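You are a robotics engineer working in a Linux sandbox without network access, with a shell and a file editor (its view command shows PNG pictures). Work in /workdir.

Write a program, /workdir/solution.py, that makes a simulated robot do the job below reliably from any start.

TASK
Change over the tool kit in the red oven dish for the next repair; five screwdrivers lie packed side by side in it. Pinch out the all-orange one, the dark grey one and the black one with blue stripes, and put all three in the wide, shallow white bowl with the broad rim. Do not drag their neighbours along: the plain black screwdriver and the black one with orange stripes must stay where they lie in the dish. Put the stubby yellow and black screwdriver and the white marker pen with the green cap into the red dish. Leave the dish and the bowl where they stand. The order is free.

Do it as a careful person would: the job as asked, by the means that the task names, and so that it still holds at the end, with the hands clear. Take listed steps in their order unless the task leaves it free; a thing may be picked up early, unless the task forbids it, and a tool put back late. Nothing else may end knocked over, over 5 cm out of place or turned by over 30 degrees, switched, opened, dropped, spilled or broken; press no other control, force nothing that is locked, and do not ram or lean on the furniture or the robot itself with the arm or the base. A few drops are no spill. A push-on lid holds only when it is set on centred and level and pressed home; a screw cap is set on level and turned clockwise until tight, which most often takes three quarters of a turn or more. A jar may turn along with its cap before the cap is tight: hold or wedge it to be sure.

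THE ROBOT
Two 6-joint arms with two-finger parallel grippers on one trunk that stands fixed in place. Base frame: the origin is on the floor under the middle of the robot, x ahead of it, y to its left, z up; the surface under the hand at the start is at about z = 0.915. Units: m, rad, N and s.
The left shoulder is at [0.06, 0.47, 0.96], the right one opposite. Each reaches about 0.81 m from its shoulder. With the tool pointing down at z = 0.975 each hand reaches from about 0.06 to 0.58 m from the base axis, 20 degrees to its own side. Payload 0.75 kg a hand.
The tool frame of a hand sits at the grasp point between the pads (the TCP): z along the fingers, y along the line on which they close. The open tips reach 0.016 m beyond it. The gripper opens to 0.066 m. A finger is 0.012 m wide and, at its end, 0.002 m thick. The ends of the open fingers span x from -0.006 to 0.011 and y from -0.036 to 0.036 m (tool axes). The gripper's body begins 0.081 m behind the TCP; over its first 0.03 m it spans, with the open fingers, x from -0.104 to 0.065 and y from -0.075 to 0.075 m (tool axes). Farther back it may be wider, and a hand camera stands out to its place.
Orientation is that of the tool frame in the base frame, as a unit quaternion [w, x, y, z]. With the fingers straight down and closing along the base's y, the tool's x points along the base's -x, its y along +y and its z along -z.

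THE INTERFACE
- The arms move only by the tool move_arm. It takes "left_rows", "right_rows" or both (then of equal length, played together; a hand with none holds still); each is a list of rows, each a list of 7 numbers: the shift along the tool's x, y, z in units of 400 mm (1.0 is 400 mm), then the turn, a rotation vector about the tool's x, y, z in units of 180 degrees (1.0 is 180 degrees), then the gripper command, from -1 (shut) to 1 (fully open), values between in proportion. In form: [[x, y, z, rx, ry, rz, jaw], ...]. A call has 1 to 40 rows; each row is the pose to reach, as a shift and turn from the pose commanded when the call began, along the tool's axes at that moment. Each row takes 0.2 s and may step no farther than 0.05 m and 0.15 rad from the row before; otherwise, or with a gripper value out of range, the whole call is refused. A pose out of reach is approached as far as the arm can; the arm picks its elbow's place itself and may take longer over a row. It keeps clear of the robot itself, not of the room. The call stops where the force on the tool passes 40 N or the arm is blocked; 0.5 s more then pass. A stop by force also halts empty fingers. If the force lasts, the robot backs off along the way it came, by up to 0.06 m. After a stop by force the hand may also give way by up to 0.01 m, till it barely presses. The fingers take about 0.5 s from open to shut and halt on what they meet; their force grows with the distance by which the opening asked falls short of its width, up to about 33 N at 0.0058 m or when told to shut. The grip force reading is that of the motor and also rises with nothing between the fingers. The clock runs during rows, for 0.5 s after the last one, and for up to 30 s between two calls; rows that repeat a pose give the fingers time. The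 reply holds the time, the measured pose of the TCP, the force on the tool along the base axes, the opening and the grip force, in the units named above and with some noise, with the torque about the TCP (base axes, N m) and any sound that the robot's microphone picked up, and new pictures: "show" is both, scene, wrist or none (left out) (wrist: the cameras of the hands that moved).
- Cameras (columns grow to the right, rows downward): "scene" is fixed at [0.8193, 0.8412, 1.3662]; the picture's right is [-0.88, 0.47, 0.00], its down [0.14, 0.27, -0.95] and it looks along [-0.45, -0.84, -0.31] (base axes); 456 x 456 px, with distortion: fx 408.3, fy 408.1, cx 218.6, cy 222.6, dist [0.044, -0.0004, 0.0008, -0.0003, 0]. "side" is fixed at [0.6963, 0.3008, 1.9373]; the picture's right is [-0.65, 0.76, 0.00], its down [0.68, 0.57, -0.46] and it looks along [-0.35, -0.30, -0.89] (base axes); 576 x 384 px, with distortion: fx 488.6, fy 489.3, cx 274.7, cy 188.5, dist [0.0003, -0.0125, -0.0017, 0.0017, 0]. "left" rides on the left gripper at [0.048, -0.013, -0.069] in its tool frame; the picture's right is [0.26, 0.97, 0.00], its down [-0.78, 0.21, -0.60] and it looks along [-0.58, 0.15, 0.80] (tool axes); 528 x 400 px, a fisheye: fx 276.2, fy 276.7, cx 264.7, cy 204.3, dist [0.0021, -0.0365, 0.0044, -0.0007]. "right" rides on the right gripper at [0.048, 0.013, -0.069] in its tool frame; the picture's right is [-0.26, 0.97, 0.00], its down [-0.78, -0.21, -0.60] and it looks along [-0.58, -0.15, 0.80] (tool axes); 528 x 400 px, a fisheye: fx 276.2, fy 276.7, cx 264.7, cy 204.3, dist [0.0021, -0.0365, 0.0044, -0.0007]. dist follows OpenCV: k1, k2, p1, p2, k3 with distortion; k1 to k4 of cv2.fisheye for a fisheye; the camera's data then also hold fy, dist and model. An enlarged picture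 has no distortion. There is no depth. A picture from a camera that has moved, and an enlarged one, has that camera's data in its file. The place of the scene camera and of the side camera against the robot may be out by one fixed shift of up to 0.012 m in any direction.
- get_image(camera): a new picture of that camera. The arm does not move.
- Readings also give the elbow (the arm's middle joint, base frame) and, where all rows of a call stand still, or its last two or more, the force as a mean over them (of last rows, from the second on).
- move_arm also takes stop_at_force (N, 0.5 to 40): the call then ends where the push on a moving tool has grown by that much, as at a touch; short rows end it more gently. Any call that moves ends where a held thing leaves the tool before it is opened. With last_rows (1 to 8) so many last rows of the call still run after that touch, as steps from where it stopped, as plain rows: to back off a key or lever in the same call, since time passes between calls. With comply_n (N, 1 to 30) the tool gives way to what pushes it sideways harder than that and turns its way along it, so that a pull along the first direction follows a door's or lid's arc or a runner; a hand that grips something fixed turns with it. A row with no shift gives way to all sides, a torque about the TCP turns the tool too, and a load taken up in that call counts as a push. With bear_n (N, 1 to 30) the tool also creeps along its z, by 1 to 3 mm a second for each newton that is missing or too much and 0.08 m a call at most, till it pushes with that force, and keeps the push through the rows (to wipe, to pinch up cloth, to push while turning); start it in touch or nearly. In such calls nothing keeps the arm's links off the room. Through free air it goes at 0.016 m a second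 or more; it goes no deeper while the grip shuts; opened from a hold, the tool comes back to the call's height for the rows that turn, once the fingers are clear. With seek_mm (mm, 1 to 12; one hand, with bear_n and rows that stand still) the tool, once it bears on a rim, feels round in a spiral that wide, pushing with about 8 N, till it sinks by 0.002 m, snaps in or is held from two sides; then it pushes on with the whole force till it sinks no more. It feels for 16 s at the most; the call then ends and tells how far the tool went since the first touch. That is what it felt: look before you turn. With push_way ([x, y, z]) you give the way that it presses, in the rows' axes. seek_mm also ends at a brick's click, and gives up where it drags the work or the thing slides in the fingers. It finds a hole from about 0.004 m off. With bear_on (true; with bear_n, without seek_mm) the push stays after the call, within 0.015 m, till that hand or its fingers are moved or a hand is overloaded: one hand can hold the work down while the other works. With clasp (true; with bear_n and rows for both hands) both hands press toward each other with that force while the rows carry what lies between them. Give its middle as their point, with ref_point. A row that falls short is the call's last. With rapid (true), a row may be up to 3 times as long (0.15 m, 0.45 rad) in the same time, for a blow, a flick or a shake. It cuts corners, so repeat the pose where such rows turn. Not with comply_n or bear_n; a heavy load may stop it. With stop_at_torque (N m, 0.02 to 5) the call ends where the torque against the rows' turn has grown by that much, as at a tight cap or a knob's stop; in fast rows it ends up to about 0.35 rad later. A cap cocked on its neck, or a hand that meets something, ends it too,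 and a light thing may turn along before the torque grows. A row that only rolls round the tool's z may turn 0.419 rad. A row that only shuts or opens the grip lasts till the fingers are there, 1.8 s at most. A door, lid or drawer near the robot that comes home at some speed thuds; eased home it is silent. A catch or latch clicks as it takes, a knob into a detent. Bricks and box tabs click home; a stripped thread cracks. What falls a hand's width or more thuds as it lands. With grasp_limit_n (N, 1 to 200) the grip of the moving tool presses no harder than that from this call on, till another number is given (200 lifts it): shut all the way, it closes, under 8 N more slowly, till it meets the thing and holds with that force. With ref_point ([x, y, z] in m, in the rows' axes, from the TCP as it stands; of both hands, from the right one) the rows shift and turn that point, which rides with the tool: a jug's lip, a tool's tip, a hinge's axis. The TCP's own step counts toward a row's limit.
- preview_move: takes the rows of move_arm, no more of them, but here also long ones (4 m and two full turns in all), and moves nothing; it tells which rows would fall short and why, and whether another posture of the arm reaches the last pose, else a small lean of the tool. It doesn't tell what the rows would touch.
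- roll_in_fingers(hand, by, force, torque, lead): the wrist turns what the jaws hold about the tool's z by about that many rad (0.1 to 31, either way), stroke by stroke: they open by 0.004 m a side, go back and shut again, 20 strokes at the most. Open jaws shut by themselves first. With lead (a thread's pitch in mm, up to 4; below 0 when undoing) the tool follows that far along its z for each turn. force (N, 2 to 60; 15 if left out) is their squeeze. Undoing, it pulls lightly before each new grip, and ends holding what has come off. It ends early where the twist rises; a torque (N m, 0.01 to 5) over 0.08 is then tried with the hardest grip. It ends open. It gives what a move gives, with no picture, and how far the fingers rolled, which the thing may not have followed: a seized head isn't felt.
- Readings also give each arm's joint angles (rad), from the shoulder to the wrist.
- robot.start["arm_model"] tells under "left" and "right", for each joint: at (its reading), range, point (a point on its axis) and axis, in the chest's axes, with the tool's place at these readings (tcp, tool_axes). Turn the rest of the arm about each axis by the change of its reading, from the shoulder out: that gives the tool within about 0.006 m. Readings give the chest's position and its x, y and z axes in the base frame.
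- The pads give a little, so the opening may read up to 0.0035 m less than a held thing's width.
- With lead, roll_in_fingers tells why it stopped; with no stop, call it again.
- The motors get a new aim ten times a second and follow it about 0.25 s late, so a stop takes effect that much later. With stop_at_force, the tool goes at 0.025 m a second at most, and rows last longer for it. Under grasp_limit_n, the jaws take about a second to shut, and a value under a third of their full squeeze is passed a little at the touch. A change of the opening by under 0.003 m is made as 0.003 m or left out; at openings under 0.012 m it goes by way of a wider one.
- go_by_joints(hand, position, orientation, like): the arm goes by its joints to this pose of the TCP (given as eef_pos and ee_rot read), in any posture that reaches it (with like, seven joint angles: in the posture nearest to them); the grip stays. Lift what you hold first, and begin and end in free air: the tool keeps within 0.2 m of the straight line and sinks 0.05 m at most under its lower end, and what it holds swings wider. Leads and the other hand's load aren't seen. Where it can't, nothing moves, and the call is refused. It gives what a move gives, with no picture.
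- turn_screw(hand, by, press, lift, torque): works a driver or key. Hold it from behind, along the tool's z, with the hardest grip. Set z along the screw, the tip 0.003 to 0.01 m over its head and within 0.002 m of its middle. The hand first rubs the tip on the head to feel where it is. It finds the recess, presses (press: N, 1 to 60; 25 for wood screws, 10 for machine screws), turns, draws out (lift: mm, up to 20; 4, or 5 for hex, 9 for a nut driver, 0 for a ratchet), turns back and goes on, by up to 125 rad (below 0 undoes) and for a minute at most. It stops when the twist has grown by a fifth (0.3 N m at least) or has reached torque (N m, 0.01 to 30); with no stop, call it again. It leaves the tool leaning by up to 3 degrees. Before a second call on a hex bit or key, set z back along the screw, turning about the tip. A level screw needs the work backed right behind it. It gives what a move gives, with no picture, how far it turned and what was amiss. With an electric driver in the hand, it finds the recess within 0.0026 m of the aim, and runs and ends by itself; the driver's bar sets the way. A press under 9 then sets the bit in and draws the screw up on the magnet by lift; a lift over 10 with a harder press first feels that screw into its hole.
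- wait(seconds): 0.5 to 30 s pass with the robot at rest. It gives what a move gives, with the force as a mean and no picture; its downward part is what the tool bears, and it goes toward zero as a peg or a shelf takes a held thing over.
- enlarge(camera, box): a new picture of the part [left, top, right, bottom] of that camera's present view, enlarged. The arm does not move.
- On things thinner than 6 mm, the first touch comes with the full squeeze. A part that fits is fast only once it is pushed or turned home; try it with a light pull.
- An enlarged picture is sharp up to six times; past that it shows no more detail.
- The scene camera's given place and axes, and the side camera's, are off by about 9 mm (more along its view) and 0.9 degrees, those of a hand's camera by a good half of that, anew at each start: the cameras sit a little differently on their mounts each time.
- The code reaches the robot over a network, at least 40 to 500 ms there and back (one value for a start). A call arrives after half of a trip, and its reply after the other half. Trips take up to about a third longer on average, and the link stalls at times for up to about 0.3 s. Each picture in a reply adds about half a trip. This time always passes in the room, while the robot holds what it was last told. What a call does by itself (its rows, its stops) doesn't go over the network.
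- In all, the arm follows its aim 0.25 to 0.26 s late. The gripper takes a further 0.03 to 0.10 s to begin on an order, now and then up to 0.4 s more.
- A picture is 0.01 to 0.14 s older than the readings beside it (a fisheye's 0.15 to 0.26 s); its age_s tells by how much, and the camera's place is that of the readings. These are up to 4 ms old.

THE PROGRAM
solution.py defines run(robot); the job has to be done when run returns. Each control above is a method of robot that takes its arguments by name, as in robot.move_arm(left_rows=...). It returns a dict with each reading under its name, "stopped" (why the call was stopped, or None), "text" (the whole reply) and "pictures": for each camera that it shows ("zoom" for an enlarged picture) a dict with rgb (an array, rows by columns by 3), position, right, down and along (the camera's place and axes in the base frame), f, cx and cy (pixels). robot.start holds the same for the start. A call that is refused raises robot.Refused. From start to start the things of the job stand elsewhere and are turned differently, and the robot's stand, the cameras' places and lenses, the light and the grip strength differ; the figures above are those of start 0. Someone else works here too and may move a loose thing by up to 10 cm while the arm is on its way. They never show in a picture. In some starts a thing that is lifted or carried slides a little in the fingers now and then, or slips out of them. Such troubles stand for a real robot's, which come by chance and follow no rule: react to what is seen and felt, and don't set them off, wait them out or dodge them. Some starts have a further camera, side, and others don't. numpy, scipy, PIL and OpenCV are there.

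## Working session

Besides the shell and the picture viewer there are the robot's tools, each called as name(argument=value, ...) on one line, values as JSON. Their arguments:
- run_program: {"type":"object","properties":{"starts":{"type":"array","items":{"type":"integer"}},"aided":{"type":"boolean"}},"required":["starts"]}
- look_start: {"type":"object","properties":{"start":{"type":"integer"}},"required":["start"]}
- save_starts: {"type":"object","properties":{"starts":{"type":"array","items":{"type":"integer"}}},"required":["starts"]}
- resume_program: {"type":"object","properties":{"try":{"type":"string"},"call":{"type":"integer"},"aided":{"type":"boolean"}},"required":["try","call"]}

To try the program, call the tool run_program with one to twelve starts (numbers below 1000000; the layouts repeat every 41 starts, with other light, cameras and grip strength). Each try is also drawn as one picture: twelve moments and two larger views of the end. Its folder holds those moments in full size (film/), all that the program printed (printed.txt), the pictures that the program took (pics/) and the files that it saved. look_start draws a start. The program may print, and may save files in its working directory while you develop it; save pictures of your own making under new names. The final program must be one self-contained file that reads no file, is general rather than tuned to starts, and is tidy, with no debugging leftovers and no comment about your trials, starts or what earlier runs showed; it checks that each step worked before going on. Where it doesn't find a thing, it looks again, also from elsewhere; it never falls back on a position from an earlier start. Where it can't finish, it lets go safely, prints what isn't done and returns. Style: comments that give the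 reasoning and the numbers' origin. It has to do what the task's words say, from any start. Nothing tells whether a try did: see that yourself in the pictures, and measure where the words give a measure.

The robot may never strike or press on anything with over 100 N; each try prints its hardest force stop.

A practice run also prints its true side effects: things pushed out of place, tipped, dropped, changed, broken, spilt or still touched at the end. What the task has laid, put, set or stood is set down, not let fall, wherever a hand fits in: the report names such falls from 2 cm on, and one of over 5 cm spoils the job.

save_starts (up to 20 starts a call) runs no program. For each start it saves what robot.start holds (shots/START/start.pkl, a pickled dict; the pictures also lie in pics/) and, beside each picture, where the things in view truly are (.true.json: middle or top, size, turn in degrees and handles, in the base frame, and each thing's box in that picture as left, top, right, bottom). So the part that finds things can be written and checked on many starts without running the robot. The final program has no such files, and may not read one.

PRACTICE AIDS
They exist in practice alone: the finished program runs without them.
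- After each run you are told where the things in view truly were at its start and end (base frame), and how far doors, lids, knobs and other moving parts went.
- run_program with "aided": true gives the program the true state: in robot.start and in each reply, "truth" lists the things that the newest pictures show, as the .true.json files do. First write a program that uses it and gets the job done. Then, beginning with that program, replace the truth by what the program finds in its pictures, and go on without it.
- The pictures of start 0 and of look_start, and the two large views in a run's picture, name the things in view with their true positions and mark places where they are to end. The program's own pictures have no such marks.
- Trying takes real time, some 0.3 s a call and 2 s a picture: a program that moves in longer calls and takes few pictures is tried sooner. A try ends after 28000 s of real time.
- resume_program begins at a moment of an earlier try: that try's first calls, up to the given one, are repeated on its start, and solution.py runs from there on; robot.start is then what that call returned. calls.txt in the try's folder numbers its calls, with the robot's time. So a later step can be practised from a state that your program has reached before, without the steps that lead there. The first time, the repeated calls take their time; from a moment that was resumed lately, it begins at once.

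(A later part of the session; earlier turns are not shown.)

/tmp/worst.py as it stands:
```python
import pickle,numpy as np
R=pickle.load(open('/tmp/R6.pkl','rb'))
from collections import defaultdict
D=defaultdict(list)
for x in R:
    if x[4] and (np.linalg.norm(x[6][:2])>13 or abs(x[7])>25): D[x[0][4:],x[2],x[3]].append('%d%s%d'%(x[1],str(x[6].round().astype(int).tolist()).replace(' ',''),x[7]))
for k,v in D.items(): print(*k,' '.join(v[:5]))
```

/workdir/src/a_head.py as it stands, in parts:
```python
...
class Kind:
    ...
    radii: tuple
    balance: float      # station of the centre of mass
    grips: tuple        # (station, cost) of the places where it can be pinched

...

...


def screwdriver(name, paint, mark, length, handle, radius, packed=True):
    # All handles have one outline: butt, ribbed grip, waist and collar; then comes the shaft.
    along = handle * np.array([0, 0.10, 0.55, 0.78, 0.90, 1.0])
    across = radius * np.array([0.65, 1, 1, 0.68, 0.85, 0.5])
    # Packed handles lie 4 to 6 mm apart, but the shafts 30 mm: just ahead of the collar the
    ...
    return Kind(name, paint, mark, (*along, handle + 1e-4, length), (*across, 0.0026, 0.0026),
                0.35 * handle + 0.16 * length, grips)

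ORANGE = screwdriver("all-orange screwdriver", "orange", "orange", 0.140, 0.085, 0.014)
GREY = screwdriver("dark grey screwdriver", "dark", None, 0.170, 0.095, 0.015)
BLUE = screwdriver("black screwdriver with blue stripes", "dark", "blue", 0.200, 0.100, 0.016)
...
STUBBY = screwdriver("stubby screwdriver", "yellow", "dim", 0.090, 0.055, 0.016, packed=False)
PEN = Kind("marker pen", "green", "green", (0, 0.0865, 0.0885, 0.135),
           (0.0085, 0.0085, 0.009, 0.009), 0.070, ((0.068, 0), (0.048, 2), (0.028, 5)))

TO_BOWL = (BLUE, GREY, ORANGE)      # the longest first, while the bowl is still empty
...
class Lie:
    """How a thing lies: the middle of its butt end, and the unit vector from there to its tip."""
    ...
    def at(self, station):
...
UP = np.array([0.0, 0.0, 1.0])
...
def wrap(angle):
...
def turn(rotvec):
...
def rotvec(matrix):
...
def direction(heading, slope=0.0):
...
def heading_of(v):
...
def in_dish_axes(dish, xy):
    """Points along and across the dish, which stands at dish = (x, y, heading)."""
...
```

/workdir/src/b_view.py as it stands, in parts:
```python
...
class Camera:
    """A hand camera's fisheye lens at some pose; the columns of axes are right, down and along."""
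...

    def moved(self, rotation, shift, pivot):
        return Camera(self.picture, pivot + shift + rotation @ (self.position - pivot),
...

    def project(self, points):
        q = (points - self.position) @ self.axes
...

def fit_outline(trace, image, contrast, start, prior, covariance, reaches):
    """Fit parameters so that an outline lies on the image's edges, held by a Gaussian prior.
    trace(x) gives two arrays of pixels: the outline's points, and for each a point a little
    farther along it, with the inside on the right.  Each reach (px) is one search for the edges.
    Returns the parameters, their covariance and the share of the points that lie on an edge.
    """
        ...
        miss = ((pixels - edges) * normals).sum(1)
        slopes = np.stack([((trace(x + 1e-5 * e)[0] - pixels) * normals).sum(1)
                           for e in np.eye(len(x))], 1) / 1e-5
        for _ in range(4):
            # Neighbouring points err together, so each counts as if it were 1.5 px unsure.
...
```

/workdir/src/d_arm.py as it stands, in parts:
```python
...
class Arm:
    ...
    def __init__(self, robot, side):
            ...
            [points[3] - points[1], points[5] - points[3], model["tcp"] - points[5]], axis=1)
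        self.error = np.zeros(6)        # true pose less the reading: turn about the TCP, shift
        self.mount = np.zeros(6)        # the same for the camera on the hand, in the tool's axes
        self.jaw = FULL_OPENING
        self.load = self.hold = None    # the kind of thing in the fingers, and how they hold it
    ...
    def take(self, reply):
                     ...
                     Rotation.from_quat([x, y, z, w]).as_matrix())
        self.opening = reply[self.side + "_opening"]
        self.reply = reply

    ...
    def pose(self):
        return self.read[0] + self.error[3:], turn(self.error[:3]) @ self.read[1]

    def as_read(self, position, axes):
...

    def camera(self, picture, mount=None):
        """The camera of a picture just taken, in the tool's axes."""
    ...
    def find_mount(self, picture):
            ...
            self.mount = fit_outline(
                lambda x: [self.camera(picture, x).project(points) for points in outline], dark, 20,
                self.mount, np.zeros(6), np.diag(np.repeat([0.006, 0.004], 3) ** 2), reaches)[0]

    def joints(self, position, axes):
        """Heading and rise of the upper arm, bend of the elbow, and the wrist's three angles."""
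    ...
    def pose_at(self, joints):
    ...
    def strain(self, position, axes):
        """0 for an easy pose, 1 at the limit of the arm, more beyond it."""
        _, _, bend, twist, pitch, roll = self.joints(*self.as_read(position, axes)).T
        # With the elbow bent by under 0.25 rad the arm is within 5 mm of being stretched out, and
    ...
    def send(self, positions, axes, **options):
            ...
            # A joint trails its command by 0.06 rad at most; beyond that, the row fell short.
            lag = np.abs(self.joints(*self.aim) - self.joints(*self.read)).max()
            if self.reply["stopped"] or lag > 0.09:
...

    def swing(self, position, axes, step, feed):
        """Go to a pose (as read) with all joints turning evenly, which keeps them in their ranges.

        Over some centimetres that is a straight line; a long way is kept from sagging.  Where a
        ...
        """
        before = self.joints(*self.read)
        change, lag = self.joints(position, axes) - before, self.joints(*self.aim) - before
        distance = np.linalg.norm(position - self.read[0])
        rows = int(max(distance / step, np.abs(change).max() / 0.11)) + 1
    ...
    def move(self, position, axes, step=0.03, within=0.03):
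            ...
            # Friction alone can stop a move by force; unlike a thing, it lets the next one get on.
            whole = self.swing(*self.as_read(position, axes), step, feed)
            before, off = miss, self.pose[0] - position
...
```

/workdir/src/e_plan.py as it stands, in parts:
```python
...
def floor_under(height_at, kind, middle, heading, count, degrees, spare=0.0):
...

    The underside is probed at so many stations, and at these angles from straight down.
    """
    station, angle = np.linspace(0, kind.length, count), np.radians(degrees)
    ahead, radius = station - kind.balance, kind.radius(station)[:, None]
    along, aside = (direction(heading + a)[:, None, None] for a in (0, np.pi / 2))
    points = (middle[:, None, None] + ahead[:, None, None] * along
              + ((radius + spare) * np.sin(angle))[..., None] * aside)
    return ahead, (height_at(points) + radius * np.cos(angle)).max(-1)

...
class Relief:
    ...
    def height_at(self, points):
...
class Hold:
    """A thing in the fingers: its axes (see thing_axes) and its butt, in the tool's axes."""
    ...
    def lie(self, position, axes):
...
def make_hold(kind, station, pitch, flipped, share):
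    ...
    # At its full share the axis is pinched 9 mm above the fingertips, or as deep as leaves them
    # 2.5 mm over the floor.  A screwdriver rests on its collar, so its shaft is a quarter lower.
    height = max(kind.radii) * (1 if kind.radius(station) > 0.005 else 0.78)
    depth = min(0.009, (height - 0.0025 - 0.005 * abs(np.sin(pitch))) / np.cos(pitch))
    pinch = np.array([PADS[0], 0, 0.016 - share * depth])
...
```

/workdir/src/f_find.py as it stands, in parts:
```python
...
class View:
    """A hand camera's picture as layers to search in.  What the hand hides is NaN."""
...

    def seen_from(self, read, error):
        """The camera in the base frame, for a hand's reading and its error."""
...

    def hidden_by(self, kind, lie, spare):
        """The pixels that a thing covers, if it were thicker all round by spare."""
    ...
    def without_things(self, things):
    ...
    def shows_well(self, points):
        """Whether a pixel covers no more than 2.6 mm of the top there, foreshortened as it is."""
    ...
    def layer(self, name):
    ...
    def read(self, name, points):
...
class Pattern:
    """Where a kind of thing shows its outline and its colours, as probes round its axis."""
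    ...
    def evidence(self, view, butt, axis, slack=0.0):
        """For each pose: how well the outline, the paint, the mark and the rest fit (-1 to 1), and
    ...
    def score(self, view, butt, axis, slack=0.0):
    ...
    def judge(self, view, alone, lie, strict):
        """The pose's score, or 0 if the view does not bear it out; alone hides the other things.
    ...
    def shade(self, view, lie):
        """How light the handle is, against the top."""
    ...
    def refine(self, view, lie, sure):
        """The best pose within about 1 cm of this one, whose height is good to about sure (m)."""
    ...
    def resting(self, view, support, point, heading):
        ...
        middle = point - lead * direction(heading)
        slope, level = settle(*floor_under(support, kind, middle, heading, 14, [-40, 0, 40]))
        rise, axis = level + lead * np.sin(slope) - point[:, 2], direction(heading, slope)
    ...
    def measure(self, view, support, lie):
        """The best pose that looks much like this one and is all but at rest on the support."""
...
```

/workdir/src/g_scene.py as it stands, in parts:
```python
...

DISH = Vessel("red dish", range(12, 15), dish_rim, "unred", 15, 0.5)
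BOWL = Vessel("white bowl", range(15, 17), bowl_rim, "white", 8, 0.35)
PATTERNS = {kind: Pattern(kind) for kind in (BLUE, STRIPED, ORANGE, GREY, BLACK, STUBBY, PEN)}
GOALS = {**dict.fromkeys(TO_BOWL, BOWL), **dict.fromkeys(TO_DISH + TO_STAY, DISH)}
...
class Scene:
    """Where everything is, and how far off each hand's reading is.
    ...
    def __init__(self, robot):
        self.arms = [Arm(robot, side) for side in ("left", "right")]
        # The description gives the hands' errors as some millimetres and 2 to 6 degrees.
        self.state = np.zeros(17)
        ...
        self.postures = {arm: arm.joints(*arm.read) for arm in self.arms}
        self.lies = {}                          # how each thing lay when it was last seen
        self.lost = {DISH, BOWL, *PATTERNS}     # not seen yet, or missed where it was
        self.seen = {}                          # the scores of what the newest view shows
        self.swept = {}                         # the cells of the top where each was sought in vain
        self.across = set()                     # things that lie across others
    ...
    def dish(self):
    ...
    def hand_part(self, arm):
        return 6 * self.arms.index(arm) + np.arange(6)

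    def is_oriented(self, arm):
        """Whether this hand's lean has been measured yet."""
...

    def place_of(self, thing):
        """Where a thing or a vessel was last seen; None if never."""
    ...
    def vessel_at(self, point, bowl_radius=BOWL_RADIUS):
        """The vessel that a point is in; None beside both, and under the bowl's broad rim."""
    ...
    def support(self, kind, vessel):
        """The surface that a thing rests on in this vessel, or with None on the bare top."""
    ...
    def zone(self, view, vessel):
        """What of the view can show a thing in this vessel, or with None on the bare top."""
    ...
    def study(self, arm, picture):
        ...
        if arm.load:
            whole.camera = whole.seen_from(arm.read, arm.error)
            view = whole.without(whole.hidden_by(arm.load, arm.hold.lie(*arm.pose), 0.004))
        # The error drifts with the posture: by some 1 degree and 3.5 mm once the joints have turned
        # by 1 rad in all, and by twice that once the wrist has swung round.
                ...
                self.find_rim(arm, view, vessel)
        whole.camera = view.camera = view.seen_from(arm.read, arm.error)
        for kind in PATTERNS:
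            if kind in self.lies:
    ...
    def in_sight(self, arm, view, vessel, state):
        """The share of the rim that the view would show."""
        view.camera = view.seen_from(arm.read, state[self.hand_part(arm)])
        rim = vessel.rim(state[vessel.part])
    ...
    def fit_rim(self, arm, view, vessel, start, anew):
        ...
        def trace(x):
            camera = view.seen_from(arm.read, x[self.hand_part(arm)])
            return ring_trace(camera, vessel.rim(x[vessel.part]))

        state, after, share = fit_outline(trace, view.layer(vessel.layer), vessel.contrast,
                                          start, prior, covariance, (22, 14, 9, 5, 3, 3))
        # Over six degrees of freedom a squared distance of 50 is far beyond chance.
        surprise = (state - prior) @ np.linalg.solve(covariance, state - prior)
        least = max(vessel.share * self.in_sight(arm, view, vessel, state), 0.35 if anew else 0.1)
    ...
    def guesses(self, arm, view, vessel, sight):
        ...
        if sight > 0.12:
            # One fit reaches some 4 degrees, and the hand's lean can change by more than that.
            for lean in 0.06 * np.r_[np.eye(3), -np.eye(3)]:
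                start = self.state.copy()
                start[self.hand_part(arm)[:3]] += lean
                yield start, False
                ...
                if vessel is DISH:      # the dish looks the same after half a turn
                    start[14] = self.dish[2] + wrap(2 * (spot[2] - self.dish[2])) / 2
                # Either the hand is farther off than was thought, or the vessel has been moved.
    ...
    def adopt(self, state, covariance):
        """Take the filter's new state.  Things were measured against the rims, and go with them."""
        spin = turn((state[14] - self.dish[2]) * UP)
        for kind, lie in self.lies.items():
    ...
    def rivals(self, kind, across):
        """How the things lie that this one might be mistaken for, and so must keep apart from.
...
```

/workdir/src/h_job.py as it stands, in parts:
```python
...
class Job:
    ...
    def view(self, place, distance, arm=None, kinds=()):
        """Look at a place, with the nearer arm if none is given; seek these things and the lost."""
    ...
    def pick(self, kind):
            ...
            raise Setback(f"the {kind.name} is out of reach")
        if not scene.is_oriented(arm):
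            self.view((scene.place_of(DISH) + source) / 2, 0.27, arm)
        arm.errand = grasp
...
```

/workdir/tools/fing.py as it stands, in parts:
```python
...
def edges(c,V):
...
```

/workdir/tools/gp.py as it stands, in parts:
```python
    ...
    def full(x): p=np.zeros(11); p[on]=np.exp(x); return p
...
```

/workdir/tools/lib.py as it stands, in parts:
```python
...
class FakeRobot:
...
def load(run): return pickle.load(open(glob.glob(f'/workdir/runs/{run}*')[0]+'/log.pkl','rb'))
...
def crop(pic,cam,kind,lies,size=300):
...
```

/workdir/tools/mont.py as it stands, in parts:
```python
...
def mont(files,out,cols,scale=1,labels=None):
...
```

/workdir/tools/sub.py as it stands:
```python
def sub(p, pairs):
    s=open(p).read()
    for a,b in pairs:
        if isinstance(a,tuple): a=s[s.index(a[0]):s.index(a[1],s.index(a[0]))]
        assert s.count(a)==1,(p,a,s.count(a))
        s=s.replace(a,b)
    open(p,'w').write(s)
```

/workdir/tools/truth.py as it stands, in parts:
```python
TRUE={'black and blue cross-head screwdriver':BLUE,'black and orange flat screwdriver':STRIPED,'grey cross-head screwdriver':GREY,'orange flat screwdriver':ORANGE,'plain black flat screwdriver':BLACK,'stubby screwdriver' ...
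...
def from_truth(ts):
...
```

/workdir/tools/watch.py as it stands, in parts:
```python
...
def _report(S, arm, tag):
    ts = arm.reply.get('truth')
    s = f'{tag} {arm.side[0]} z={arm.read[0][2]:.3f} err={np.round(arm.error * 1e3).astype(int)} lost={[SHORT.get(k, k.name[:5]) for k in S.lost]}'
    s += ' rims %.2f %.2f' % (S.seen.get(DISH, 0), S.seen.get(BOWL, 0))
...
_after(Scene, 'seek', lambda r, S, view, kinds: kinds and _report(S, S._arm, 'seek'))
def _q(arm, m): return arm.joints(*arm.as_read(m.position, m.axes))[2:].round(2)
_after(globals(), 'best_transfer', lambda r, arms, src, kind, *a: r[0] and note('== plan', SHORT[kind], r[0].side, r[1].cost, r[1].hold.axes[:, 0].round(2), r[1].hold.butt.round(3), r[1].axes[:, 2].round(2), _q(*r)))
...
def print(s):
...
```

```bash
cd /workdir && cp -r src keep/src_020 && python - <<'E'
import sys; sys.path.insert(0,'tools')
from sub import sub
sub('src/d_arm.py',[
('''        self.error = np.zeros(6)        # true pose less the reading: turn about the TCP, shift
        self.mount = np.zeros(6)        # the same for the camera on the hand, in the tool's axes
''','''        self.error = np.zeros(12)       # of the reading: each joint's, then the tool's turn, shift
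        self.mount = np.zeros(6)        # the camera's turn and shift on the hand
'''),
('''        self.opening = reply[self.side + "_opening"]
''','''        self.posture = self.joints(*self.read)
        self.opening = reply[self.side + "_opening"]
'''),
(('''        return self.read[0] + self.error[3:], turn''','    def camera(self, picture'),
'''        return self.pose_given(self.error)

    def pose_given(self, error):
        position, axes = self.pose_at(self.posture + error[:6])
        return position + axes @ error[9:], axes @ turn(error[6:9])

    def posture_for(self, position, axes):
        """What the joints read when the hand truly is in this pose."""
        axes = axes @ turn(-self.error[6:9])
        return self.joints(position - axes @ self.error[9:], axes) - self.error[:6]

'''),
('self.joints(*self.as_read(position, axes)).T','self.posture_for(position, axes).T'),
('lag = np.abs(self.joints(*self.aim) - self.joints(*self.read)).max()','lag = np.abs(self.joints(*self.aim) - self.posture).max()'),
('''    def swing(self, position, axes, step, feed):
        """Go to a pose (as read) with all joints turning evenly, which keeps them in their ranges.
''','''    def swing(self, posture, step, feed):
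        """Go to a posture with all joints turning evenly, which keeps them in their ranges.
'''),
('''        before = self.joints(*self.read)
        change, lag = self.joints(position, axes) - before, self.joints(*self.aim) - before
''','''        before, position = self.posture, self.pose_at(posture)[0]
        change, lag = posture - before, self.joints(*self.aim) - before
'''),
('self.swing(*self.as_read(position, axes), step, feed)','self.swing(self.posture_for(position, axes), step, feed)'),
])
sub('src/f_find.py',[
(('    def seen_from(self, read, error):','    def hidden_by('),
'''    def seen_from(self, position, axes):
        """The camera in the base frame, with the hand in this pose."""
        return Camera(self.in_tool.picture, position + axes @ self.in_tool.position,
                      axes @ self.in_tool.axes)

''')])
sub('src/b_view.py',[(('    def moved(self, rotation','    def project('),''),
('def fit_outline(trace, image, contrast, start, prior, covariance, reaches):','def fit_outline(trace, shown, image, contrast, start, prior, covariance, reaches):'),
('''    farther along it, with the inside on the right.  Each reach (px) is one search for the edges.
''','''    farther along it, with the inside on the right.  It depends on the parameters x[shown] alone.
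    Each reach (px) is one search for the edges.
'''),
('''        slopes = np.stack([((trace(x + 1e-5 * e)[0] - pixels) * normals).sum(1)
                           for e in np.eye(len(x))], 1) / 1e-5
''','''        ways = np.eye(len(x))[shown]
        slopes = np.stack([((trace(x + 1e-5 * way)[0] - pixels) * normals).sum(1)
                           for way in ways], 1) @ ways / 1e-5
''')])
sub('src/d_arm.py',[('''                lambda x: [self.camera(picture, x).project(points) for points in outline], dark, 20,
                self.mount, np.zeros(6), np.diag(np.repeat([0.006, 0.004], 3) ** 2), reaches)[0]
''','''                lambda x: [self.camera(picture, x).project(points) for points in outline],
                np.arange(6), dark, 20, self.mount, np.zeros(6),
                np.diag(np.repeat([0.006, 0.004], 3) ** 2), reaches)[0]
''')])
sub('src/g_scene.py',[
('range(12, 15)','range(24, 27)'),('range(15, 17)','range(27, 29)'),
(('        # The description gives the hands\' errors','        self.lies = {}'),
'''        # The description gives the hands' errors as some millimetres and 2 to 6 degrees.  Fits over
        # many postures put nearly all of that in a fixed offset of each joint, most at the wrist.
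        hand = np.r_[0.018, 0.012, 0.012, np.full(3, 0.045), np.repeat([0.006, 0.005], 3)]
        self.state = np.zeros(29)
        self.covariance = np.diag(np.r_[hand, hand, np.ones(5)] ** 2)
        self.postures = {arm: arm.posture for arm in self.arms}
'''),
(('        return 6 * self.arms.index(arm)','    def place_of('),'''        return 12 * self.arms.index(arm) + np.arange(12)

'''),
('''            whole.camera = whole.seen_from(arm.read, arm.error)
''','''            whole.camera = whole.seen_from(*arm.pose)
'''),
(('        # The error drifts with the posture','        self.seen = {}\n        for vessel'),
'''        # What the offsets leave drifts: by some 0.2 degrees and 1 mm once the joints have turned by
        # 1 rad in all, and by twice that once the wrist has swung round.
        way = np.interp(np.abs(arm.posture - self.postures[arm]).sum(), [0, 1, 5], [0.25, 1, 2])
        part = self.hand_part(arm)[6:]
        self.covariance[part, part] += (way * np.repeat([0.003, 0.001], 3)) ** 2
        self.postures[arm] = arm.posture
'''),
('whole.camera = view.camera = view.seen_from(arm.read, arm.error)','whole.camera = view.camera = view.seen_from(*arm.pose)'),
('view.camera = view.seen_from(arm.read, state[self.hand_part(arm)])','view.camera = view.seen_from(*arm.pose_given(state[self.hand_part(arm)]))'),
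('camera = view.seen_from(arm.read, x[self.hand_part(arm)])','camera = view.seen_from(*arm.pose_given(x[self.hand_part(arm)]))'),
('''        state, after, share = fit_outline(trace, view.layer(vessel.layer), vessel.contrast,
                                          start, prior, covariance, (22, 14, 9, 5, 3, 3))
''','''        state, after, share = fit_outline(
            trace, np.r_[self.hand_part(arm), vessel.part], view.layer(vessel.layer),
            vessel.contrast, start, prior, covariance, (22, 14, 9, 5, 3, 3))
'''),
("and the hand's lean can change by more than that.","and the hand's lean can be off by more than that."),
('start[self.hand_part(arm)[:3]] += lean','start[self.hand_part(arm)[6:9]] += lean'),
('''            view.camera = view.seen_from(arm.read, arm.error)
            spot =''','''            view.camera = view.seen_from(*arm.pose)
            spot ='''),
('start[14] = self.dish[2]','start[DISH.part[2]] = self.dish[2]'),
('turn((state[14] - self.dish[2]) * UP)','turn((state[DISH.part[2]] - self.dish[2]) * UP)'),
])
sub('src/h_job.py',[('        if not scene.is_oriented(arm):\n','        if not arm.error.any():     # this hand has not seen a rim yet\n')])
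# resting height
sub('src/a_head.py',[
('''    balance: float      # station of the centre of mass
''','''    height: float       # of the axis, when it lies on something flat
    balance: float      # station of the centre of mass
'''),
('''    # All handles have one outline: butt, ribbed grip, waist and collar; then comes the shaft.
''','''    # All handles have one outline: butt, ribbed grip, waist and collar; then comes the shaft.
    # The grip has six sides, and lies level on one of them.
'''),
('''                0.35 * handle + 0.16 * length, grips)''','''                np.cos(np.pi / 6) * radius, 0.35 * handle + 0.16 * length, grips)'''),
('(0.0085, 0.0085, 0.009, 0.009), 0.070,','(0.0085, 0.0085, 0.009, 0.009), 0.009, 0.070,')])
sub('src/e_plan.py',[
('''    return ahead, (height_at(points) + radius * np.cos(angle)).max(-1)''','''    return ahead, (height_at(points) + np.minimum(radius * np.cos(angle), kind.height)).max(-1)'''),
(('    # 2.5 mm over the floor.  A screwdriver rests','    pinch ='),'''    # 2.5 mm over the floor.
    depth = min(0.009, (kind.height - 0.0025 - 0.005 * abs(np.sin(pitch))) / np.cos(pitch))
''')])
sub('tools/watch.py',[("arm.joints(*arm.as_read(m.position, m.axes))","arm.posture_for(m.position, m.axes)"),("np.round(arm.error * 1e3).astype(int)","np.round(np.r_[rotvec(arm.pose[1] @ arm.read[1].T), arm.pose[0] - arm.read[0]] * 1e3).astype(int)")])
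E
awk 'length>100' src/*.py; grep -n "moved(" src/*.py
cat > tools/ev7.py <<'E'
# replay the rims of logged runs through the present filter; compare with the wide fits against the truth (/tmp/W.pkl)
exec(open('/workdir/tools/lib.py').read())
if os.environ.get('PATCH'): exec(open(os.environ['PATCH']).read())
from multiprocessing import Pool
cv2.setNumThreads(1)
INV={v:k for k,v in SHORT.items()}
Scene.seek=lambda *a:None
def one(d):
    L=pickle.load(open(d+'/log.pkl','rb')); S=Scene(FakeRobot(L[0][2])); out=[]
    fr=Scene.find_rim; sights={}
    def frim(S,arm,view,vessel):
        fr(S,arm,view,vessel); sights[vessel]=S.in_sight(arm,view,vessel,S.state)
    S.find_rim=partial(frim,S)
    for s in pickle.load(open(d+'/snap.pkl','rb')):
        if s['i']==0: continue
        A=S.arms[s['side']=='right']; r=L[s['i']][2]; A.take(r); A.load=INV.get(s['load']); A.hold=s['load'] and Hold(*s['hold'])
        dt,b,Lt=from_truth(s['truth'].values())
        def rel(dd,pose):
            dd=dd.copy(); dd[2]=dt[2]+wrap(2*(dd[2]-dt[2]))/2
            p=A.hold.lie(*pose).at(A.load.length/2) if A.load else pose[0]+pose[1][:,2]*.1
            return np.r_[in_dish_axes(dd,p),p[2]]*1e3
        pre=rel(S.dish,A.pose) if A.error.any() else None
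        t0=time.process_time(); S.study(A,r['pictures'][A.side]); t0=time.process_time()-t0
        new=rel(S.dish,A.pose); tr=old=None
        if len(s['error'])==6: old=rel(s['state'][12:15],(A.read[0]+s['error'][3:],turn(s['error'][:3])@A.read[1]))
        if A.load and A.load in Lt:
            q=Lt[A.load].at(A.load.length/2); tr=np.r_[in_dish_axes(dt,q),q[2]]*1e3
        dd=S.dish.copy(); dd[2]=dt[2]+wrap(2*(dd[2]-dt[2]))/2
        out.append((d[5:],s['i'],s['load'],[(S.seen.get(v,0),sights.get(v,0)) for v in(DISH,BOWL)],new,old,tr,t0,pre,None if b is None else (in_dish_axes(dd,S.bowl)-in_dish_axes(dt,b))*1e3,(S.dish[:2]-dt[:2])*1e3))
    return out
if __name__=='__main__':
    with Pool(2) as p: R=sum(p.map(one,[os.path.dirname(f) for pre in sys.argv[1:] for f in sorted(glob.glob(f'runs/{pre}*/snap.pkl'))],1),[])
    pickle.dump(R,open('/tmp/R7.pkl','wb')); pc=lambda a:np.percentile(a,[50,90,99,100]).round(1)
    H=[r for r in R if r[6] is not None]
    for j,n in((4,'new'),(5,'old')):
        e=np.array([r[j]-r[6] for r in H if r[j] is not None]); print(n,len(e),e.mean(0).round(1),e.std(0).round(1),pc(np.linalg.norm(e[:,:2],axis=1)))
    print('t',np.mean([r[7] for r in R]),'step',pc([np.linalg.norm(r[4]-r[8]) for r in R if r[8] is not None]),'bowl',pc([np.linalg.norm(r[9]) for r in R if r[9] is not None]),'dish abs',pc([np.linalg.norm(r[10]) for r in R]))
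    for r in R:
        goal=r[3][GOALS[INV[r[2]]] is BOWL] if r[2] else None
        if (r[5] is not None and np.linalg.norm(r[4]-r[5])>9) or (goal and not goal[0]) or any(s[1]>.35 and not s[0] for s in r[3]): print(r[0],r[1],r[2],np.round(r[3],2).ravel(),'new-old',r[5] is not None and (r[4]-r[5]).round(),'' if r[6] is None else 'new-true %s'%(r[4]-r[6]).round())
    for v in(0,1):
        a=np.array([r[3][v] for r in R]); a=a[a[:,1]>.15]; print('share/sight',np.percentile(a[:,0]/a[:,1],[2,5,10,25,50,75]).round(2))
E
time python tools/ev7.py 016 017 019 020
```

```text
new 179 [ 0.6  1.2 -1.9] [10.4  2.8  4.2] [ 2.8  6.2 63.9 86.5]
old 179 [ 0.6  1.7 -1.9] [10.8  4.1  4.3] [ 3.3  7.  64.4 86.6]
t 0.10305212934934938 step [ 1.2  3.6  8.5 18. ] bowl [1.2 2.3 3.8 8. ] dish abs [ 4.9  9.2 12.  13.5]
016_start108 128 None [0.   0.04 0.   0.44] new-old [-2.  2.  3.] 
017_start53 96 None [0. 0. 0. 0.] new-old [9. 8. 4.] 
017_start53 99 None [0. 0. 0. 0.] new-old [8. 9. 3.] 
017_start56 73 None [0.31 0.31 0.   0.37] new-old [-0. -4. -6.] 
017_start57 96 None [0.   0.24 0.72 0.22] new-old [-1. 12. -8.] 
017_start57 98 None [0.   0.   0.   0.06] new-old [ 4. 13. -4.] 
017_start57 101 None [0. 0. 0. 0.] new-old [ 5. 14. -5.] 
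017_start58 63 orange [0.25 0.25 0.33 0.39] new-old [ -8. -14.   6.] new-true [-2.  3. -2.]
017_start58 88 stubby [0.4  0.4  0.18 0.21] new-old [15.  5.  1.] new-true [-1. -1. -2.]
019_start210 98 None [0. 0. 0. 0.] new-old [-5. -8. -4.] 
019_start225 104 None [0. 0. 0. 0.] new-old [-8.  6. -0.] 
019_start227 104 None [0.16 0.17 0.   0.  ] new-old [ 7. -3. -5.] 
019_start228 109 None [0.   0.37 0.96 0.59] new-old [-2.  3. -1.] 
020_start229 6 None [0.25 0.3  0.   0.15] new-old [ 30.  -9. -11.] 
020_start229 8 None [0.19 0.22 0.45 0.59] new-old [30. -0.  0.] 
020_start229 11 None [0.   0.07 0.   0.12] new-old [31. -3.  1.] 
020_start229 18 blue [0.18 0.25 0.38 0.41] new-old [33. -3.  2.] new-true [ 2. -1. -5.]
020_start229 24 blue [0.18 0.26 0.39 0.4 ] new-old [19. -0. -7.] new-true [ 2.  2. -9.]
020_start229 36 None [0.21 0.28 0.12 0.18] new-old [ 18. -12. -14.] 
020_start229 40 None [0.   0.07 0.   0.07] new-old [ 18. -12. -14.] 
020_start229 46 grey [0.12 0.19 0.28 0.32] new-old [ 12.  -3. -11.] new-true [  5.   3. -13.]
020_start229 58 None [0.28 0.32 0.   0.14] new-old [11. -2. -3.] 
020_start229 61 None [0.  0.1 0.  0. ] new-old [12. -2. -3.] 
020_start229 69 orange [0.   0.19 0.14 0.29] new-old [ -1. -10.   2.] new-true [-4. -6.  1.]
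020_start229 93 stubby [0.28 0.46 0.   0.08] new-old [ -7. -24.   0.] new-true [-0. -0. -3.]
020_start229 95 stubby [0.39 0.51 0.   0.39] new-old [-2. -1. -1.] new-true [ 2. -0.  0.]
020_start229 97 stubby [0.32 0.48 0.   0.  ] new-old [  8. -28.  -1.] new-true [1. 3. 1.]
share/sight [0.6  0.68 0.75 0.85 0.93 1.  ]
share/sight [0.59 0.76 0.86 0.93 0.97 1.  ]
real	1m2.626s
user	1m56.473s
sys	0m5.179s
```

```bash
cd /workdir && cat > tools/bench_mk.py <<'E'
# cache of views with true poses (in the filter's frame) for the tracking benchmark -> /tmp/B.pkl
exec(open('/workdir/tools/lib.py').read())
from multiprocessing import Pool
cv2.setNumThreads(1)
INV={v:k for k,v in SHORT.items()}
Scene.seek=lambda *a:None
def one(d):
    L=pickle.load(open(d+'/log.pkl','rb')); S=Scene(FakeRobot(L[0][2])); out=[]
    for s in pickle.load(open(d+'/snap.pkl','rb')):
        if s['i']==0: continue
        A=S.arms[s['side']=='right']; r=L[s['i']][2]; A.take(r); A.load=INV.get(s['load']); A.hold=s['load'] and Hold(*s['hold'])
        v=S.study(A,r['pictures'][A.side])
        if A.load: continue
        dt,b,Lt=from_truth(s['truth'].values()); dd=S.dish.copy(); dd[2]=dt[2]+wrap(2*(dd[2]-dt[2]))/2; R=turn((dd[2]-dt[2])*UP)
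        now={TRUE[n] for n in s['now'] if n in TRUE}
        T={SHORT[k]:(np.r_[dd[:2],0]+R@(t.butt-np.r_[dt[:2],0]),R@t.axis) for k,t in Lt.items() if k in now and t.butt[2]<.94}
        pic={k:x for k,x in v.in_tool.picture.items()}
        out.append(dict(run=d[5:],i=s['i'],pic=pic,in_tool=(v.in_tool.position,v.in_tool.axes),opening=A.opening,pose=A.pose,state=S.state.copy(),T=T))
    return out
if __name__=='__main__':
    with Pool(2) as p: R=sum(p.map(one,[os.path.dirname(f) for pre in sys.argv[1:] for f in sorted(glob.glob(f'runs/{pre}*/snap.pkl'))],1),[])
    pickle.dump(R,open('/tmp/B.pkl','wb')); print(len(R))
E
cat > tools/bench.py <<'E'
# measure() from disturbed starts; error across the thing at its first grip, against the truth
exec(open('/workdir/tools/lib.py').read())
if os.environ.get('PATCH'): exec(open(os.environ['PATCH']).read())
from multiprocessing import Pool
cv2.setNumThreads(1)
INV={v:k for k,v in SHORT.items()}
B=pickle.load(open('/tmp/B.pkl','rb'))
def setup(b):
    v=View(Camera(b['pic'],*b['in_tool']),b['opening']); v.camera=v.seen_from(*b['pose'])
    S=Scene.__new__(Scene); S.state=b['state']; S.lost=set(); S.taken=[]; S.lies={INV[n]:Lie(*l) for n,l in b['T'].items()}
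    return v,S
def one(j):
    b=B[j]; v,S=setup(b); out=[]; rng=np.random.default_rng(j)
    for k in (BLUE,GREY,ORANGE,STUBBY,PEN):
        if k not in S.lies: continue
        t=S.lies[k]; P=PATTERNS[k]; ves=S.vessel_at(t.at(P.middle))
        if not v.shows_well(t.at(P.middle)) or ves is BOWL or (ves is DISH)!=(k in TO_BOWL): continue
        al=S.zone(v,ves).without_things(S.rivals(k,False)); side=np.cross(UP,t.axis)
        if P.evidence(al,t.butt[None],t.axis[None])[1][:2].min()<.5: continue
        for sg in (-1,1):
            ax=direction(heading_of(t.axis)+rng.normal()*.03); st=Lie(t.at(P.middle)+sg*.005*side+rng.normal()*.003*t.axis-P.middle*ax,ax)
            m=P.measure(al,S.support(k,ves),st); g=k.grips[0][0]; e=m.at(g)-t.at(g)
            out.append((b['run'],b['i'],SHORT[k],sg,e@side*1e3,e@t.axis*1e3,e[2]*1e3,P.judge(al,al,m,False),np.linalg.norm(v.camera.position-t.at(g)),np.degrees(wrap(heading_of(m.axis)-heading_of(t.axis))),j))
    return out
if __name__=='__main__':
    with Pool(2) as p: R=sum(p.map(one,range(len(B)),8),[])
    pickle.dump(R,open('/tmp/RB.pkl','wb'))
    for n in ('blue','grey','orange','stubby','pen'):
        for lab,f in (('near',lambda r:r[8]<.22),('far',lambda r:r[8]>=.22)):
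            a=np.array([r[4:10] for r in R if r[2]==n and f(r)]); ok=a[:,3]>0
            print('%-6s %-4s'%(n,lab),len(a),'lost',(~ok).sum(),'across',np.percentile(np.abs(a[ok,0]),[50,90,99,100]).round(1),'>5:',(np.abs(a[ok,0])>5).sum(),'along',np.percentile(a[ok,1],[1,50,99]).round(1),'z',np.percentile(a[ok,2],[1,50,99]).round(1),'head',np.percentile(np.abs(a[ok,5]),[90,100]).round(1),'score',np.percentile(a[ok,3],[5,50]).round(2))
    print([(r[0][2:].replace('start',''),r[1],r[2],round(r[4])) for r in R if abs(r[4])>5.5 and r[7]>0 and r[2] in('blue','grey','orange')])
E
python tools/bench_mk.py 016 017 019 020; time python tools/bench.py
```

```text
820
blue   near 130 lost 0 across [ 0.9  2.2  7.  10.8] >5: 4 along [-2.8  1.1  4.8] z [-5.5 -4.  -2.5] head [2.1 5.1] score [0.37 0.5 ]
blue   far  96 lost 0 across [3.9 4.9 5.6 5.7] >5: 9 along [-3.  -0.2  4.3] z [-4.9 -4.  -2. ] head [2.1 3.1] score [0.58 0.7 ]
grey   near 258 lost 0 across [1.4 5.  6.4 7. ] >5: 25 along [-2.7  1.   3.8] z [-7.3 -5.1 -3.5] head [2.7 5.6] score [0.37 0.52]
grey   far  110 lost 0 across [ 2.9  4.  16.3 17.7] >5: 2 along [-1.5  0.5  7.4] z [-6.9 -6.1 -3.6] head [2.6 9.9] score [0.43 0.57]
orange near 376 lost 0 across [0.6 2.7 4.2 5.6] >5: 1 along [-4.4 -0.4  2.8] z [-2.7 -0.4  0.6] head [2.1 4.9] score [0.47 0.64]
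orange far  134 lost 0 across [0.7 1.5 4.4 4.9] >5: 0 along [-2.9 -0.1  4.9] z [-2.3 -1.9  0.4] head [1.3 3.5] score [0.54 0.71]
stubby near 174 lost 0 across [1.3 3.4 5.2 5.3] >5: 3 along [-3.6 -0.3  4.5] z [-3.3 -2.1 -0.1] head [1.7 4.2] score [0.72 0.92]
stubby far  254 lost 0 across [1.2 2.8 5.4 6.2] >5: 6 along [-3.7  0.9  7.6] z [-2.7 -2.1 -0.1] head [2.9 7.2] score [0.52 0.93]
pen    near 136 lost 0 across [1.8 6.2 8.4 8.5] >5: 27 along [-12.3  -1.5  14.2] z [-1.1  0.5  2.6] head [1.2 2. ] score [0.69 0.82]
pen    far  88 lost 0 across [1.5 4.8 6.9 7.5] >5: 9 along [-7.8 -1.2 18.2] z [-1.   0.   0.5] head [2.4 6.1] score [0.56 0.86]
[('6_108', 7, 'blue', 7), ('6_108', 7, 'blue', 6), ('6_108', 7, 'grey', 6), ('6_112', 8, 'blue', 6), ('6_37', 8, 'grey', -6), ('6_37', 8, 'grey', -6), ('7_56', 7, 'grey', -7), ('7_58', 8, 'grey', -6), ('0_223', 5, 'blue', 6), ('0_223', 16, 'blue', 6), ('0_223', 24, 'grey', -6), ('0_228', 6, 'grey', 18), ('0_228', 6, 'grey', 17), ('0_230', 8, 'grey', -6), ('0_233', 12, 'blue', 11), ('0_233', 12, 'orange', -6), ('0_233', 27, 'grey', -7), ('0_233', 27, 'grey', -7)]
real	1m42.087s
user	3m17.781s
sys	0m3.373s
```

```bash
cd /workdir && python - <<'E'
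import sys; sys.path.insert(0,'tools')
from sub import sub
sub('src/e_plan.py',[
('''    The underside is probed at so many stations, and at these angles from straight down.
    """
    station, angle = np.linspace(0, kind.length, count), np.radians(degrees)
''','''    The underside is probed at its corners and so many more stations, and at these angles from
    straight down.
    """
    station, angle = np.r_[kind.stations[1:5], np.linspace(0, kind.length, count)], np.radians(degrees)
''')])
sub('src/e_plan.py',[('''    station, angle = np.r_[kind.stations[1:5], np.linspace(0, kind.length, count)], np.radians(degrees)
    ahead, radius = station - kind.balance, kind.radius(station)[:, None]
''','''    station = np.union1d(kind.stations, np.linspace(0, kind.length, count))
    ahead, radius, angle = station - kind.balance, kind.radius(station)[:, None], np.radians(degrees)
''')])
sub('src/e_plan.py',[('''    ahead, radius, angle = station - kind.balance, kind.radius(station)[:, None], np.radians(degrees)
''','''    ahead, radius = station - kind.balance, kind.radius(station)[:, None]
    angle = np.radians(degrees)
''')])
sub('src/f_find.py',[('heading, 14, [-40, 0, 40]','heading, 12, [-40, 0, 40]')])
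E
time python tools/bench.py
```

```text
blue   near 130 lost 0 across [ 1.1  2.   5.5 10.2] >5: 2 along [-1.8  0.9  4.7] z [-3.8 -2.1 -0.4] head [1.9 4.3] score [0.38 0.5 ]
blue   far  96 lost 0 across [2.9 3.8 4.2 4.4] >5: 0 along [-4.  -0.5  5.8] z [-3.2 -2.1 -1. ] head [1.2 3. ] score [0.58 0.7 ]
grey   near 258 lost 0 across [0.6 2.3 3.7 4.7] >5: 0 along [-2.5  0.6  3.5] z [-2.6 -1.   0.9] head [1.6 7.5] score [0.37 0.53]
grey   far  110 lost 0 across [ 1.2  2.2 14.7 15.9] >5: 2 along [-1.3  0.9  6.4] z [-2.6 -1.6 -0. ] head [1.5 7.8] score [0.44 0.57]
orange near 376 lost 0 across [0.6 2.7 4.2 5.6] >5: 1 along [-4.4 -0.4  2.8] z [-2.7 -0.4  0.6] head [2.1 4.9] score [0.47 0.64]
orange far  134 lost 0 across [0.7 1.5 4.4 4.9] >5: 0 along [-2.9 -0.1  4.9] z [-2.3 -1.9  0.4] head [1.3 3.5] score [0.54 0.71]
stubby near 174 lost 0 across [1.3 3.4 5.2 5.3] >5: 3 along [-3.6 -0.3  4.5] z [-3.3 -2.1 -0.1] head [1.7 4.2] score [0.72 0.92]
stubby far  254 lost 0 across [1.2 2.8 5.4 6.2] >5: 6 along [-3.7  0.9  7.6] z [-2.7 -2.1 -0.1] head [2.9 7.2] score [0.52 0.93]
pen    near 136 lost 0 across [1.8 6.2 8.4 8.5] >5: 27 along [-12.3  -1.5  14.2] z [-1.1  0.5  2.6] head [1.2 2. ] score [0.69 0.82]
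pen    far  88 lost 0 across [1.5 4.8 6.9 7.5] >5: 9 along [-7.8 -1.2 18.2] z [-1.   0.   0.5] head [2.4 6.1] score [0.56 0.86]
[('6_108', 7, 'blue', 6), ('0_228', 6, 'grey', 16), ('0_228', 6, 'grey', 16), ('0_233', 12, 'blue', 10), ('0_233', 12, 'orange', -6)]
real	1m40.399s
user	3m14.572s
sys	0m3.430s
```

```bash
cd /workdir && cat > tools/bench_show.py <<'E'
exec(open('/workdir/tools/bench.py').read().split("if __name__")[0])
R=pickle.load(open('/tmp/RB.pkl','rb')); names=sys.argv[1].split(','); ims=[]; lab=[]; done=set()
for r in sorted([r for r in R if r[2] in names and r[7]>0],key=lambda r:-abs(r[4])):
    if (r[-1],r[2]) in done or len(ims)>=int(sys.argv[2]): continue
    done.add((r[-1],r[2])); b=B[r[-1]]; v,S=setup(b); k=INV[r[2]]; t=S.lies[k]; P=PATTERNS[k]; ves=S.vessel_at(t.at(P.middle))
    al=S.zone(v,ves).without_things(S.rivals(k,False)); side=np.cross(UP,t.axis)
    m=P.measure(al,S.support(k,ves),Lie(t.butt+r[3]*.005*side,t.axis)); q=P.refine(al,t,.002)
    for n,l in(('meas',m),('true',q)):
        f,s=P.evidence(al,l.butt[None],l.axis[None]); print(r[0],r[1],r[2],n,round((l.at(k.grips[0][0])-t.at(k.grips[0][0]))@side*1e3),f[:,0].round(2),s[:,0].round(2),P.score(al,l.butt[None],l.axis[None]).round(3),'shade %.2f'%P.shade(al,l))
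    ims.append(crop(b['pic'],v.camera,k,[m,t],400)); lab.append('%s %d'%(r[0][9:],r[1]))
mont(ims,'view/a.png',4,1,lab)
E
python tools/bench_show.py blue,grey,orange 8
```

```text
020_start228 6 grey meas 15 [0.65 0.95 1.   0.  ] [0.31 0.93 0.94 0.  ] [0.352] shade 0.35
020_start228 6 grey true 15 [0.65 0.95 1.   0.  ] [0.31 0.93 0.94 0.  ] [0.352] shade 0.35
020_start233 12 blue meas 10 [0.32 1.   1.   0.65] [0.69 0.7  0.45 0.88] [0.413] shade 0.33
020_start233 12 blue true -2 [0.27 1.   1.   1.  ] [0.62 0.85 0.76 0.5 ] [0.423] shade 0.40
016_start108 7 blue meas 5 [0.31 1.   1.   0.74] [0.69 0.74 0.58 0.5 ] [0.382] shade 0.26
016_start108 7 blue true 4 [0.34 1.   1.   0.69] [0.65 0.7  0.48 0.5 ] [0.367] shade 0.22
020_start233 12 orange meas -4 [0.63 0.95 1.   1.  ] [0.62 0.81 0.76 0.38] [0.493] shade 0.80
020_start233 12 orange true -3 [0.77 0.99 1.   1.  ] [0.5  0.81 0.76 0.25] [0.469] shade 0.81
020_start233 6 orange meas 5 [0.55 0.98 1.   0.78] [0.88 1.   1.   0.75] [0.647] shade 1.00
020_start233 6 orange true 4 [0.54 0.97 1.   0.74] [0.92 1.   1.   0.75] [0.646] shade 1.01
019_start212 7 grey meas -4 [0.54 0.69 1.   1.  ] [0.54 0.93 0.91 0.38] [0.426] shade 0.43
019_start212 7 grey true -1 [0.49 0.89 1.   1.  ] [0.54 0.89 0.91 0.38] [0.445] shade 0.44
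019_start227 9 orange meas 0 [0.61 0.95 1.   1.  ] [0.65 0.81 0.76 0.5 ] [0.525] shade 0.83
019_start227 9 orange true -1 [0.72 0.93 1.   1.  ] [0.65 0.81 0.73 0.38] [0.528] shade 0.84
020_start223 5 blue meas 2 [0.56 0.99 1.   0.65] [0.96 1.   1.   1.  ] [0.691] shade 0.39
020_start223 5 blue true 3 [0.49 1.   1.   0.67] [1. 1. 1. 1.] [0.67] shade 0.39
```

View /workdir/view/a.png

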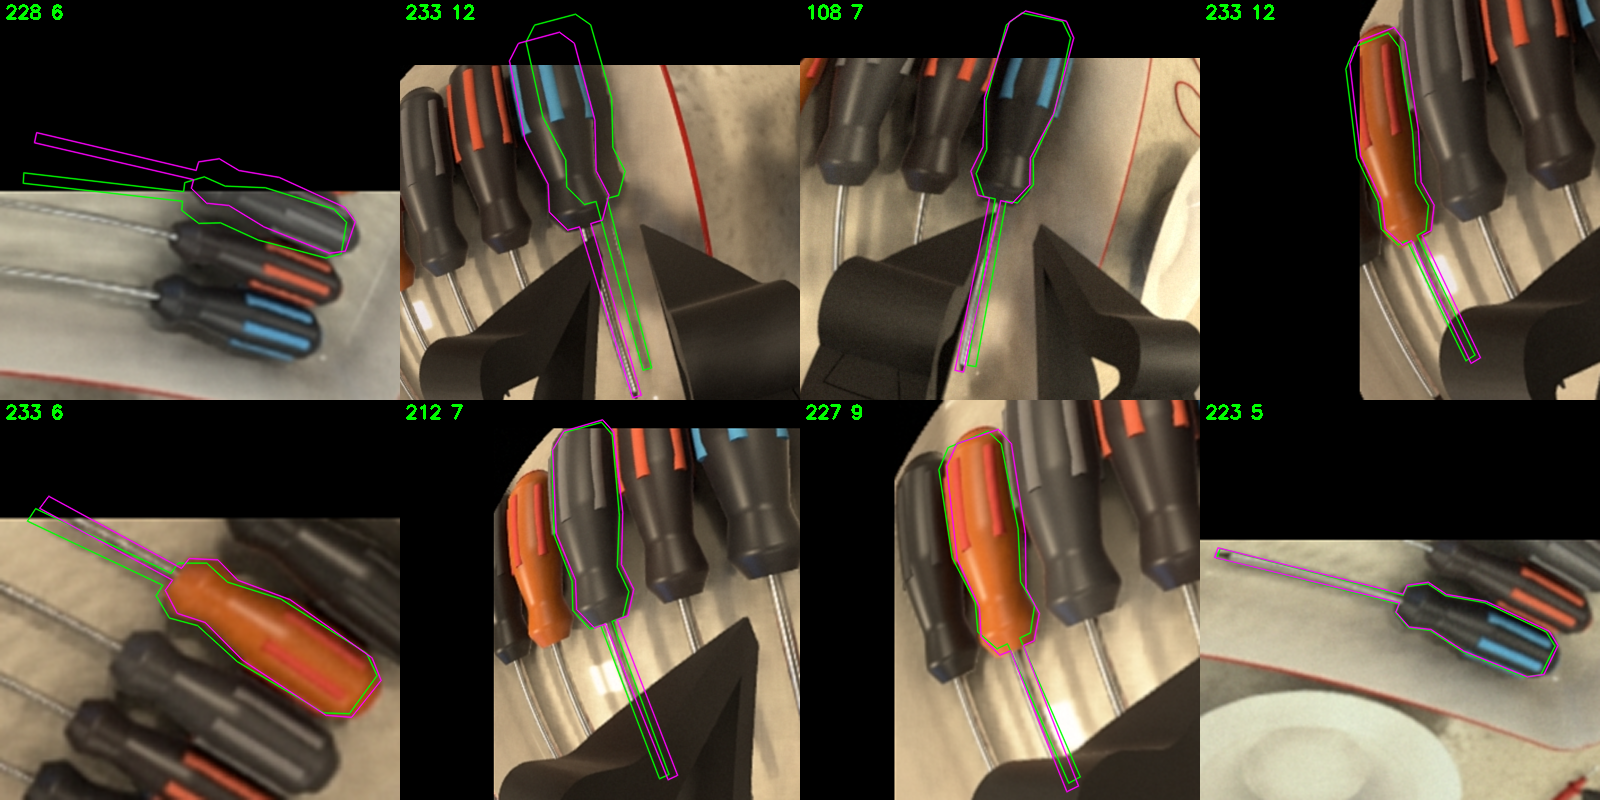

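```bash
cd /workdir && cat > /tmp/pa.py <<'E'
def _score(self, view, butt, axis, slack=0.0):
    fit, seen = self.evidence(view, butt, axis, slack)
    return self.WEIGHTS @ (fit * seen + (0 if slack else 0.35) * (1 - seen))
Pattern.score=_score
E
PATCH=/tmp/pa.py python tools/bench.py
```

```text
blue   near 130 lost 0 across [ 1.1  2.   4.9 10.2] >5: 2 along [-2.4  0.9  4.7] z [-4.1 -2.1 -0.3] head [1.9 5.8] score [0.36 0.5 ]
blue   far  96 lost 0 across [2.8 3.9 4.3 4.4] >5: 0 along [-3.9 -0.5  5.2] z [-3.2 -2.1 -1. ] head [1.2 3. ] score [0.58 0.7 ]
grey   near 258 lost 1 across [ 0.7  2.5  4.4 18.8] >5: 3 along [-2.9  0.7  3.2] z [-2.5 -0.8  1. ] head [1.7 3.9] score [0.37 0.52]
grey   far  110 lost 0 across [ 1.3  2.2 14.3 15.9] >5: 2 along [-2.2  0.8  9.1] z [-2.5 -1.6  0.4] head [1.5 7.8] score [0.43 0.57]
orange near 376 lost 0 across [0.6 2.5 4.  6.3] >5: 1 along [-3.5 -0.4  2.8] z [-2.3 -0.4  0.6] head [2.1 4.7] score [0.47 0.64]
orange far  134 lost 0 across [0.8 1.4 3.9 5. ] >5: 0 along [-2.8 -0.2  5.3] z [-2.5 -1.9  0.5] head [1.4 2.8] score [0.55 0.71]
stubby near 174 lost 0 across [1.3 3.3 5.1 5.4] >5: 2 along [-3.5 -0.3  4.5] z [-3.6 -2.1 -0.1] head [1.7 4.7] score [0.72 0.92]
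stubby far  254 lost 0 across [1.2 2.8 5.4 6.2] >5: 4 along [-3.7  0.9  7.6] z [-2.6 -2.1 -0.1] head [2.6 7.2] score [0.52 0.93]
pen    near 136 lost 0 across [1.8 6.4 8.4 8.5] >5: 27 along [-12.3  -1.5  14.2] z [-1.1  0.5  2.6] head [1.2 2. ] score [0.69 0.82]
pen    far  88 lost 0 across [1.5 4.6 7.2 9.6] >5: 8 along [-7.1 -1.2 14.5] z [-1.   0.   0.5] head [ 2.5 22. ] score [0.55 0.85]
[('6_108', 7, 'grey', -19), ('9_212', 7, 'grey', -8), ('0_228', 6, 'grey', 16), ('0_228', 6, 'grey', 15), ('0_233', 12, 'blue', 10), ('0_233', 12, 'orange', -6)]
```

```bash
cd /workdir && time python tools/ev6.py 019 020; python /tmp/worst.py
```

```text
lost at end [] cpu 26.6
bowl blue seen 117 lost 15 across 0 xy 50/90/98/max [ 2.2  4.9 10.2 17. ] z [-6.8 -2.5 -1.4 -0.1  1.2] flips 0
bowl grey seen 108 lost 0 across 0 xy 50/90/98/max [ 2.9 14.2 25.  27. ] z [-2.7 -2.  -0.7  5.1 13.8] flips 0
bowl orange seen 61 lost 12 across 0 xy 50/90/98/max [ 2.5 14.5 29.3 44.7] z [-9.9 -7.8 -0.6  0.3 18.4] flips 0
dish blue seen 863 lost 0 across 0 xy 50/90/98/max [ 1.8  3.7  5.9 13.2] z [-2.8 -2.3 -0.5  0.1  0.6] flips 0
dish stubby seen 110 lost 0 across 0 xy 50/90/98/max [ 2.1  4.6  6.7 11.8] z [-12.1  -1.6  -0.1   0.    0.6] flips 0
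top stubby seen 231 lost 3 across 0 xy 50/90/98/max [ 2.5  6.3  8.8 20.2] z [-3.1 -2.6 -2.1  0.5  1.5] flips 0
start206 grey bowl 135[-11,9,10]14
start212 pen top 105[-19,6,0]1
start214 pen top 96[13,3,0]0
start216 grey bowl 67[-25,-11,17]10 118[-22,-11,15]18
start223 grey bowl 65[-21,-13,13]6 193[-15,-1,7]2
start223 orange bowl 68[-2,18,-8]-3 80[-28,-16,24]-19 82[-36,-27,22]-16 150[-16,5,0]-16 153[-14,-2,1]-13
start223 blue bowl 72[-17,2,-5]11
start224 orange bowl 68[16,9,-10]5
start224 grey bowl 103[-13,-6,6]11 113[-9,-12,2]8 133[-23,-10,14]3 135[-19,-4,7]16 145[-8,-11,1]8
start226 grey bowl 68[-6,-13,3]-7
start228 grey bowl 72[-10,-10,3]-11 96[-14,0,0]-2
start228 blue bowl 96[-5,-12,-1]6
start228 grey dish 6[1,13,-2]7
real	4m48.382s
user	9m18.519s
sys	0m1.357s
```

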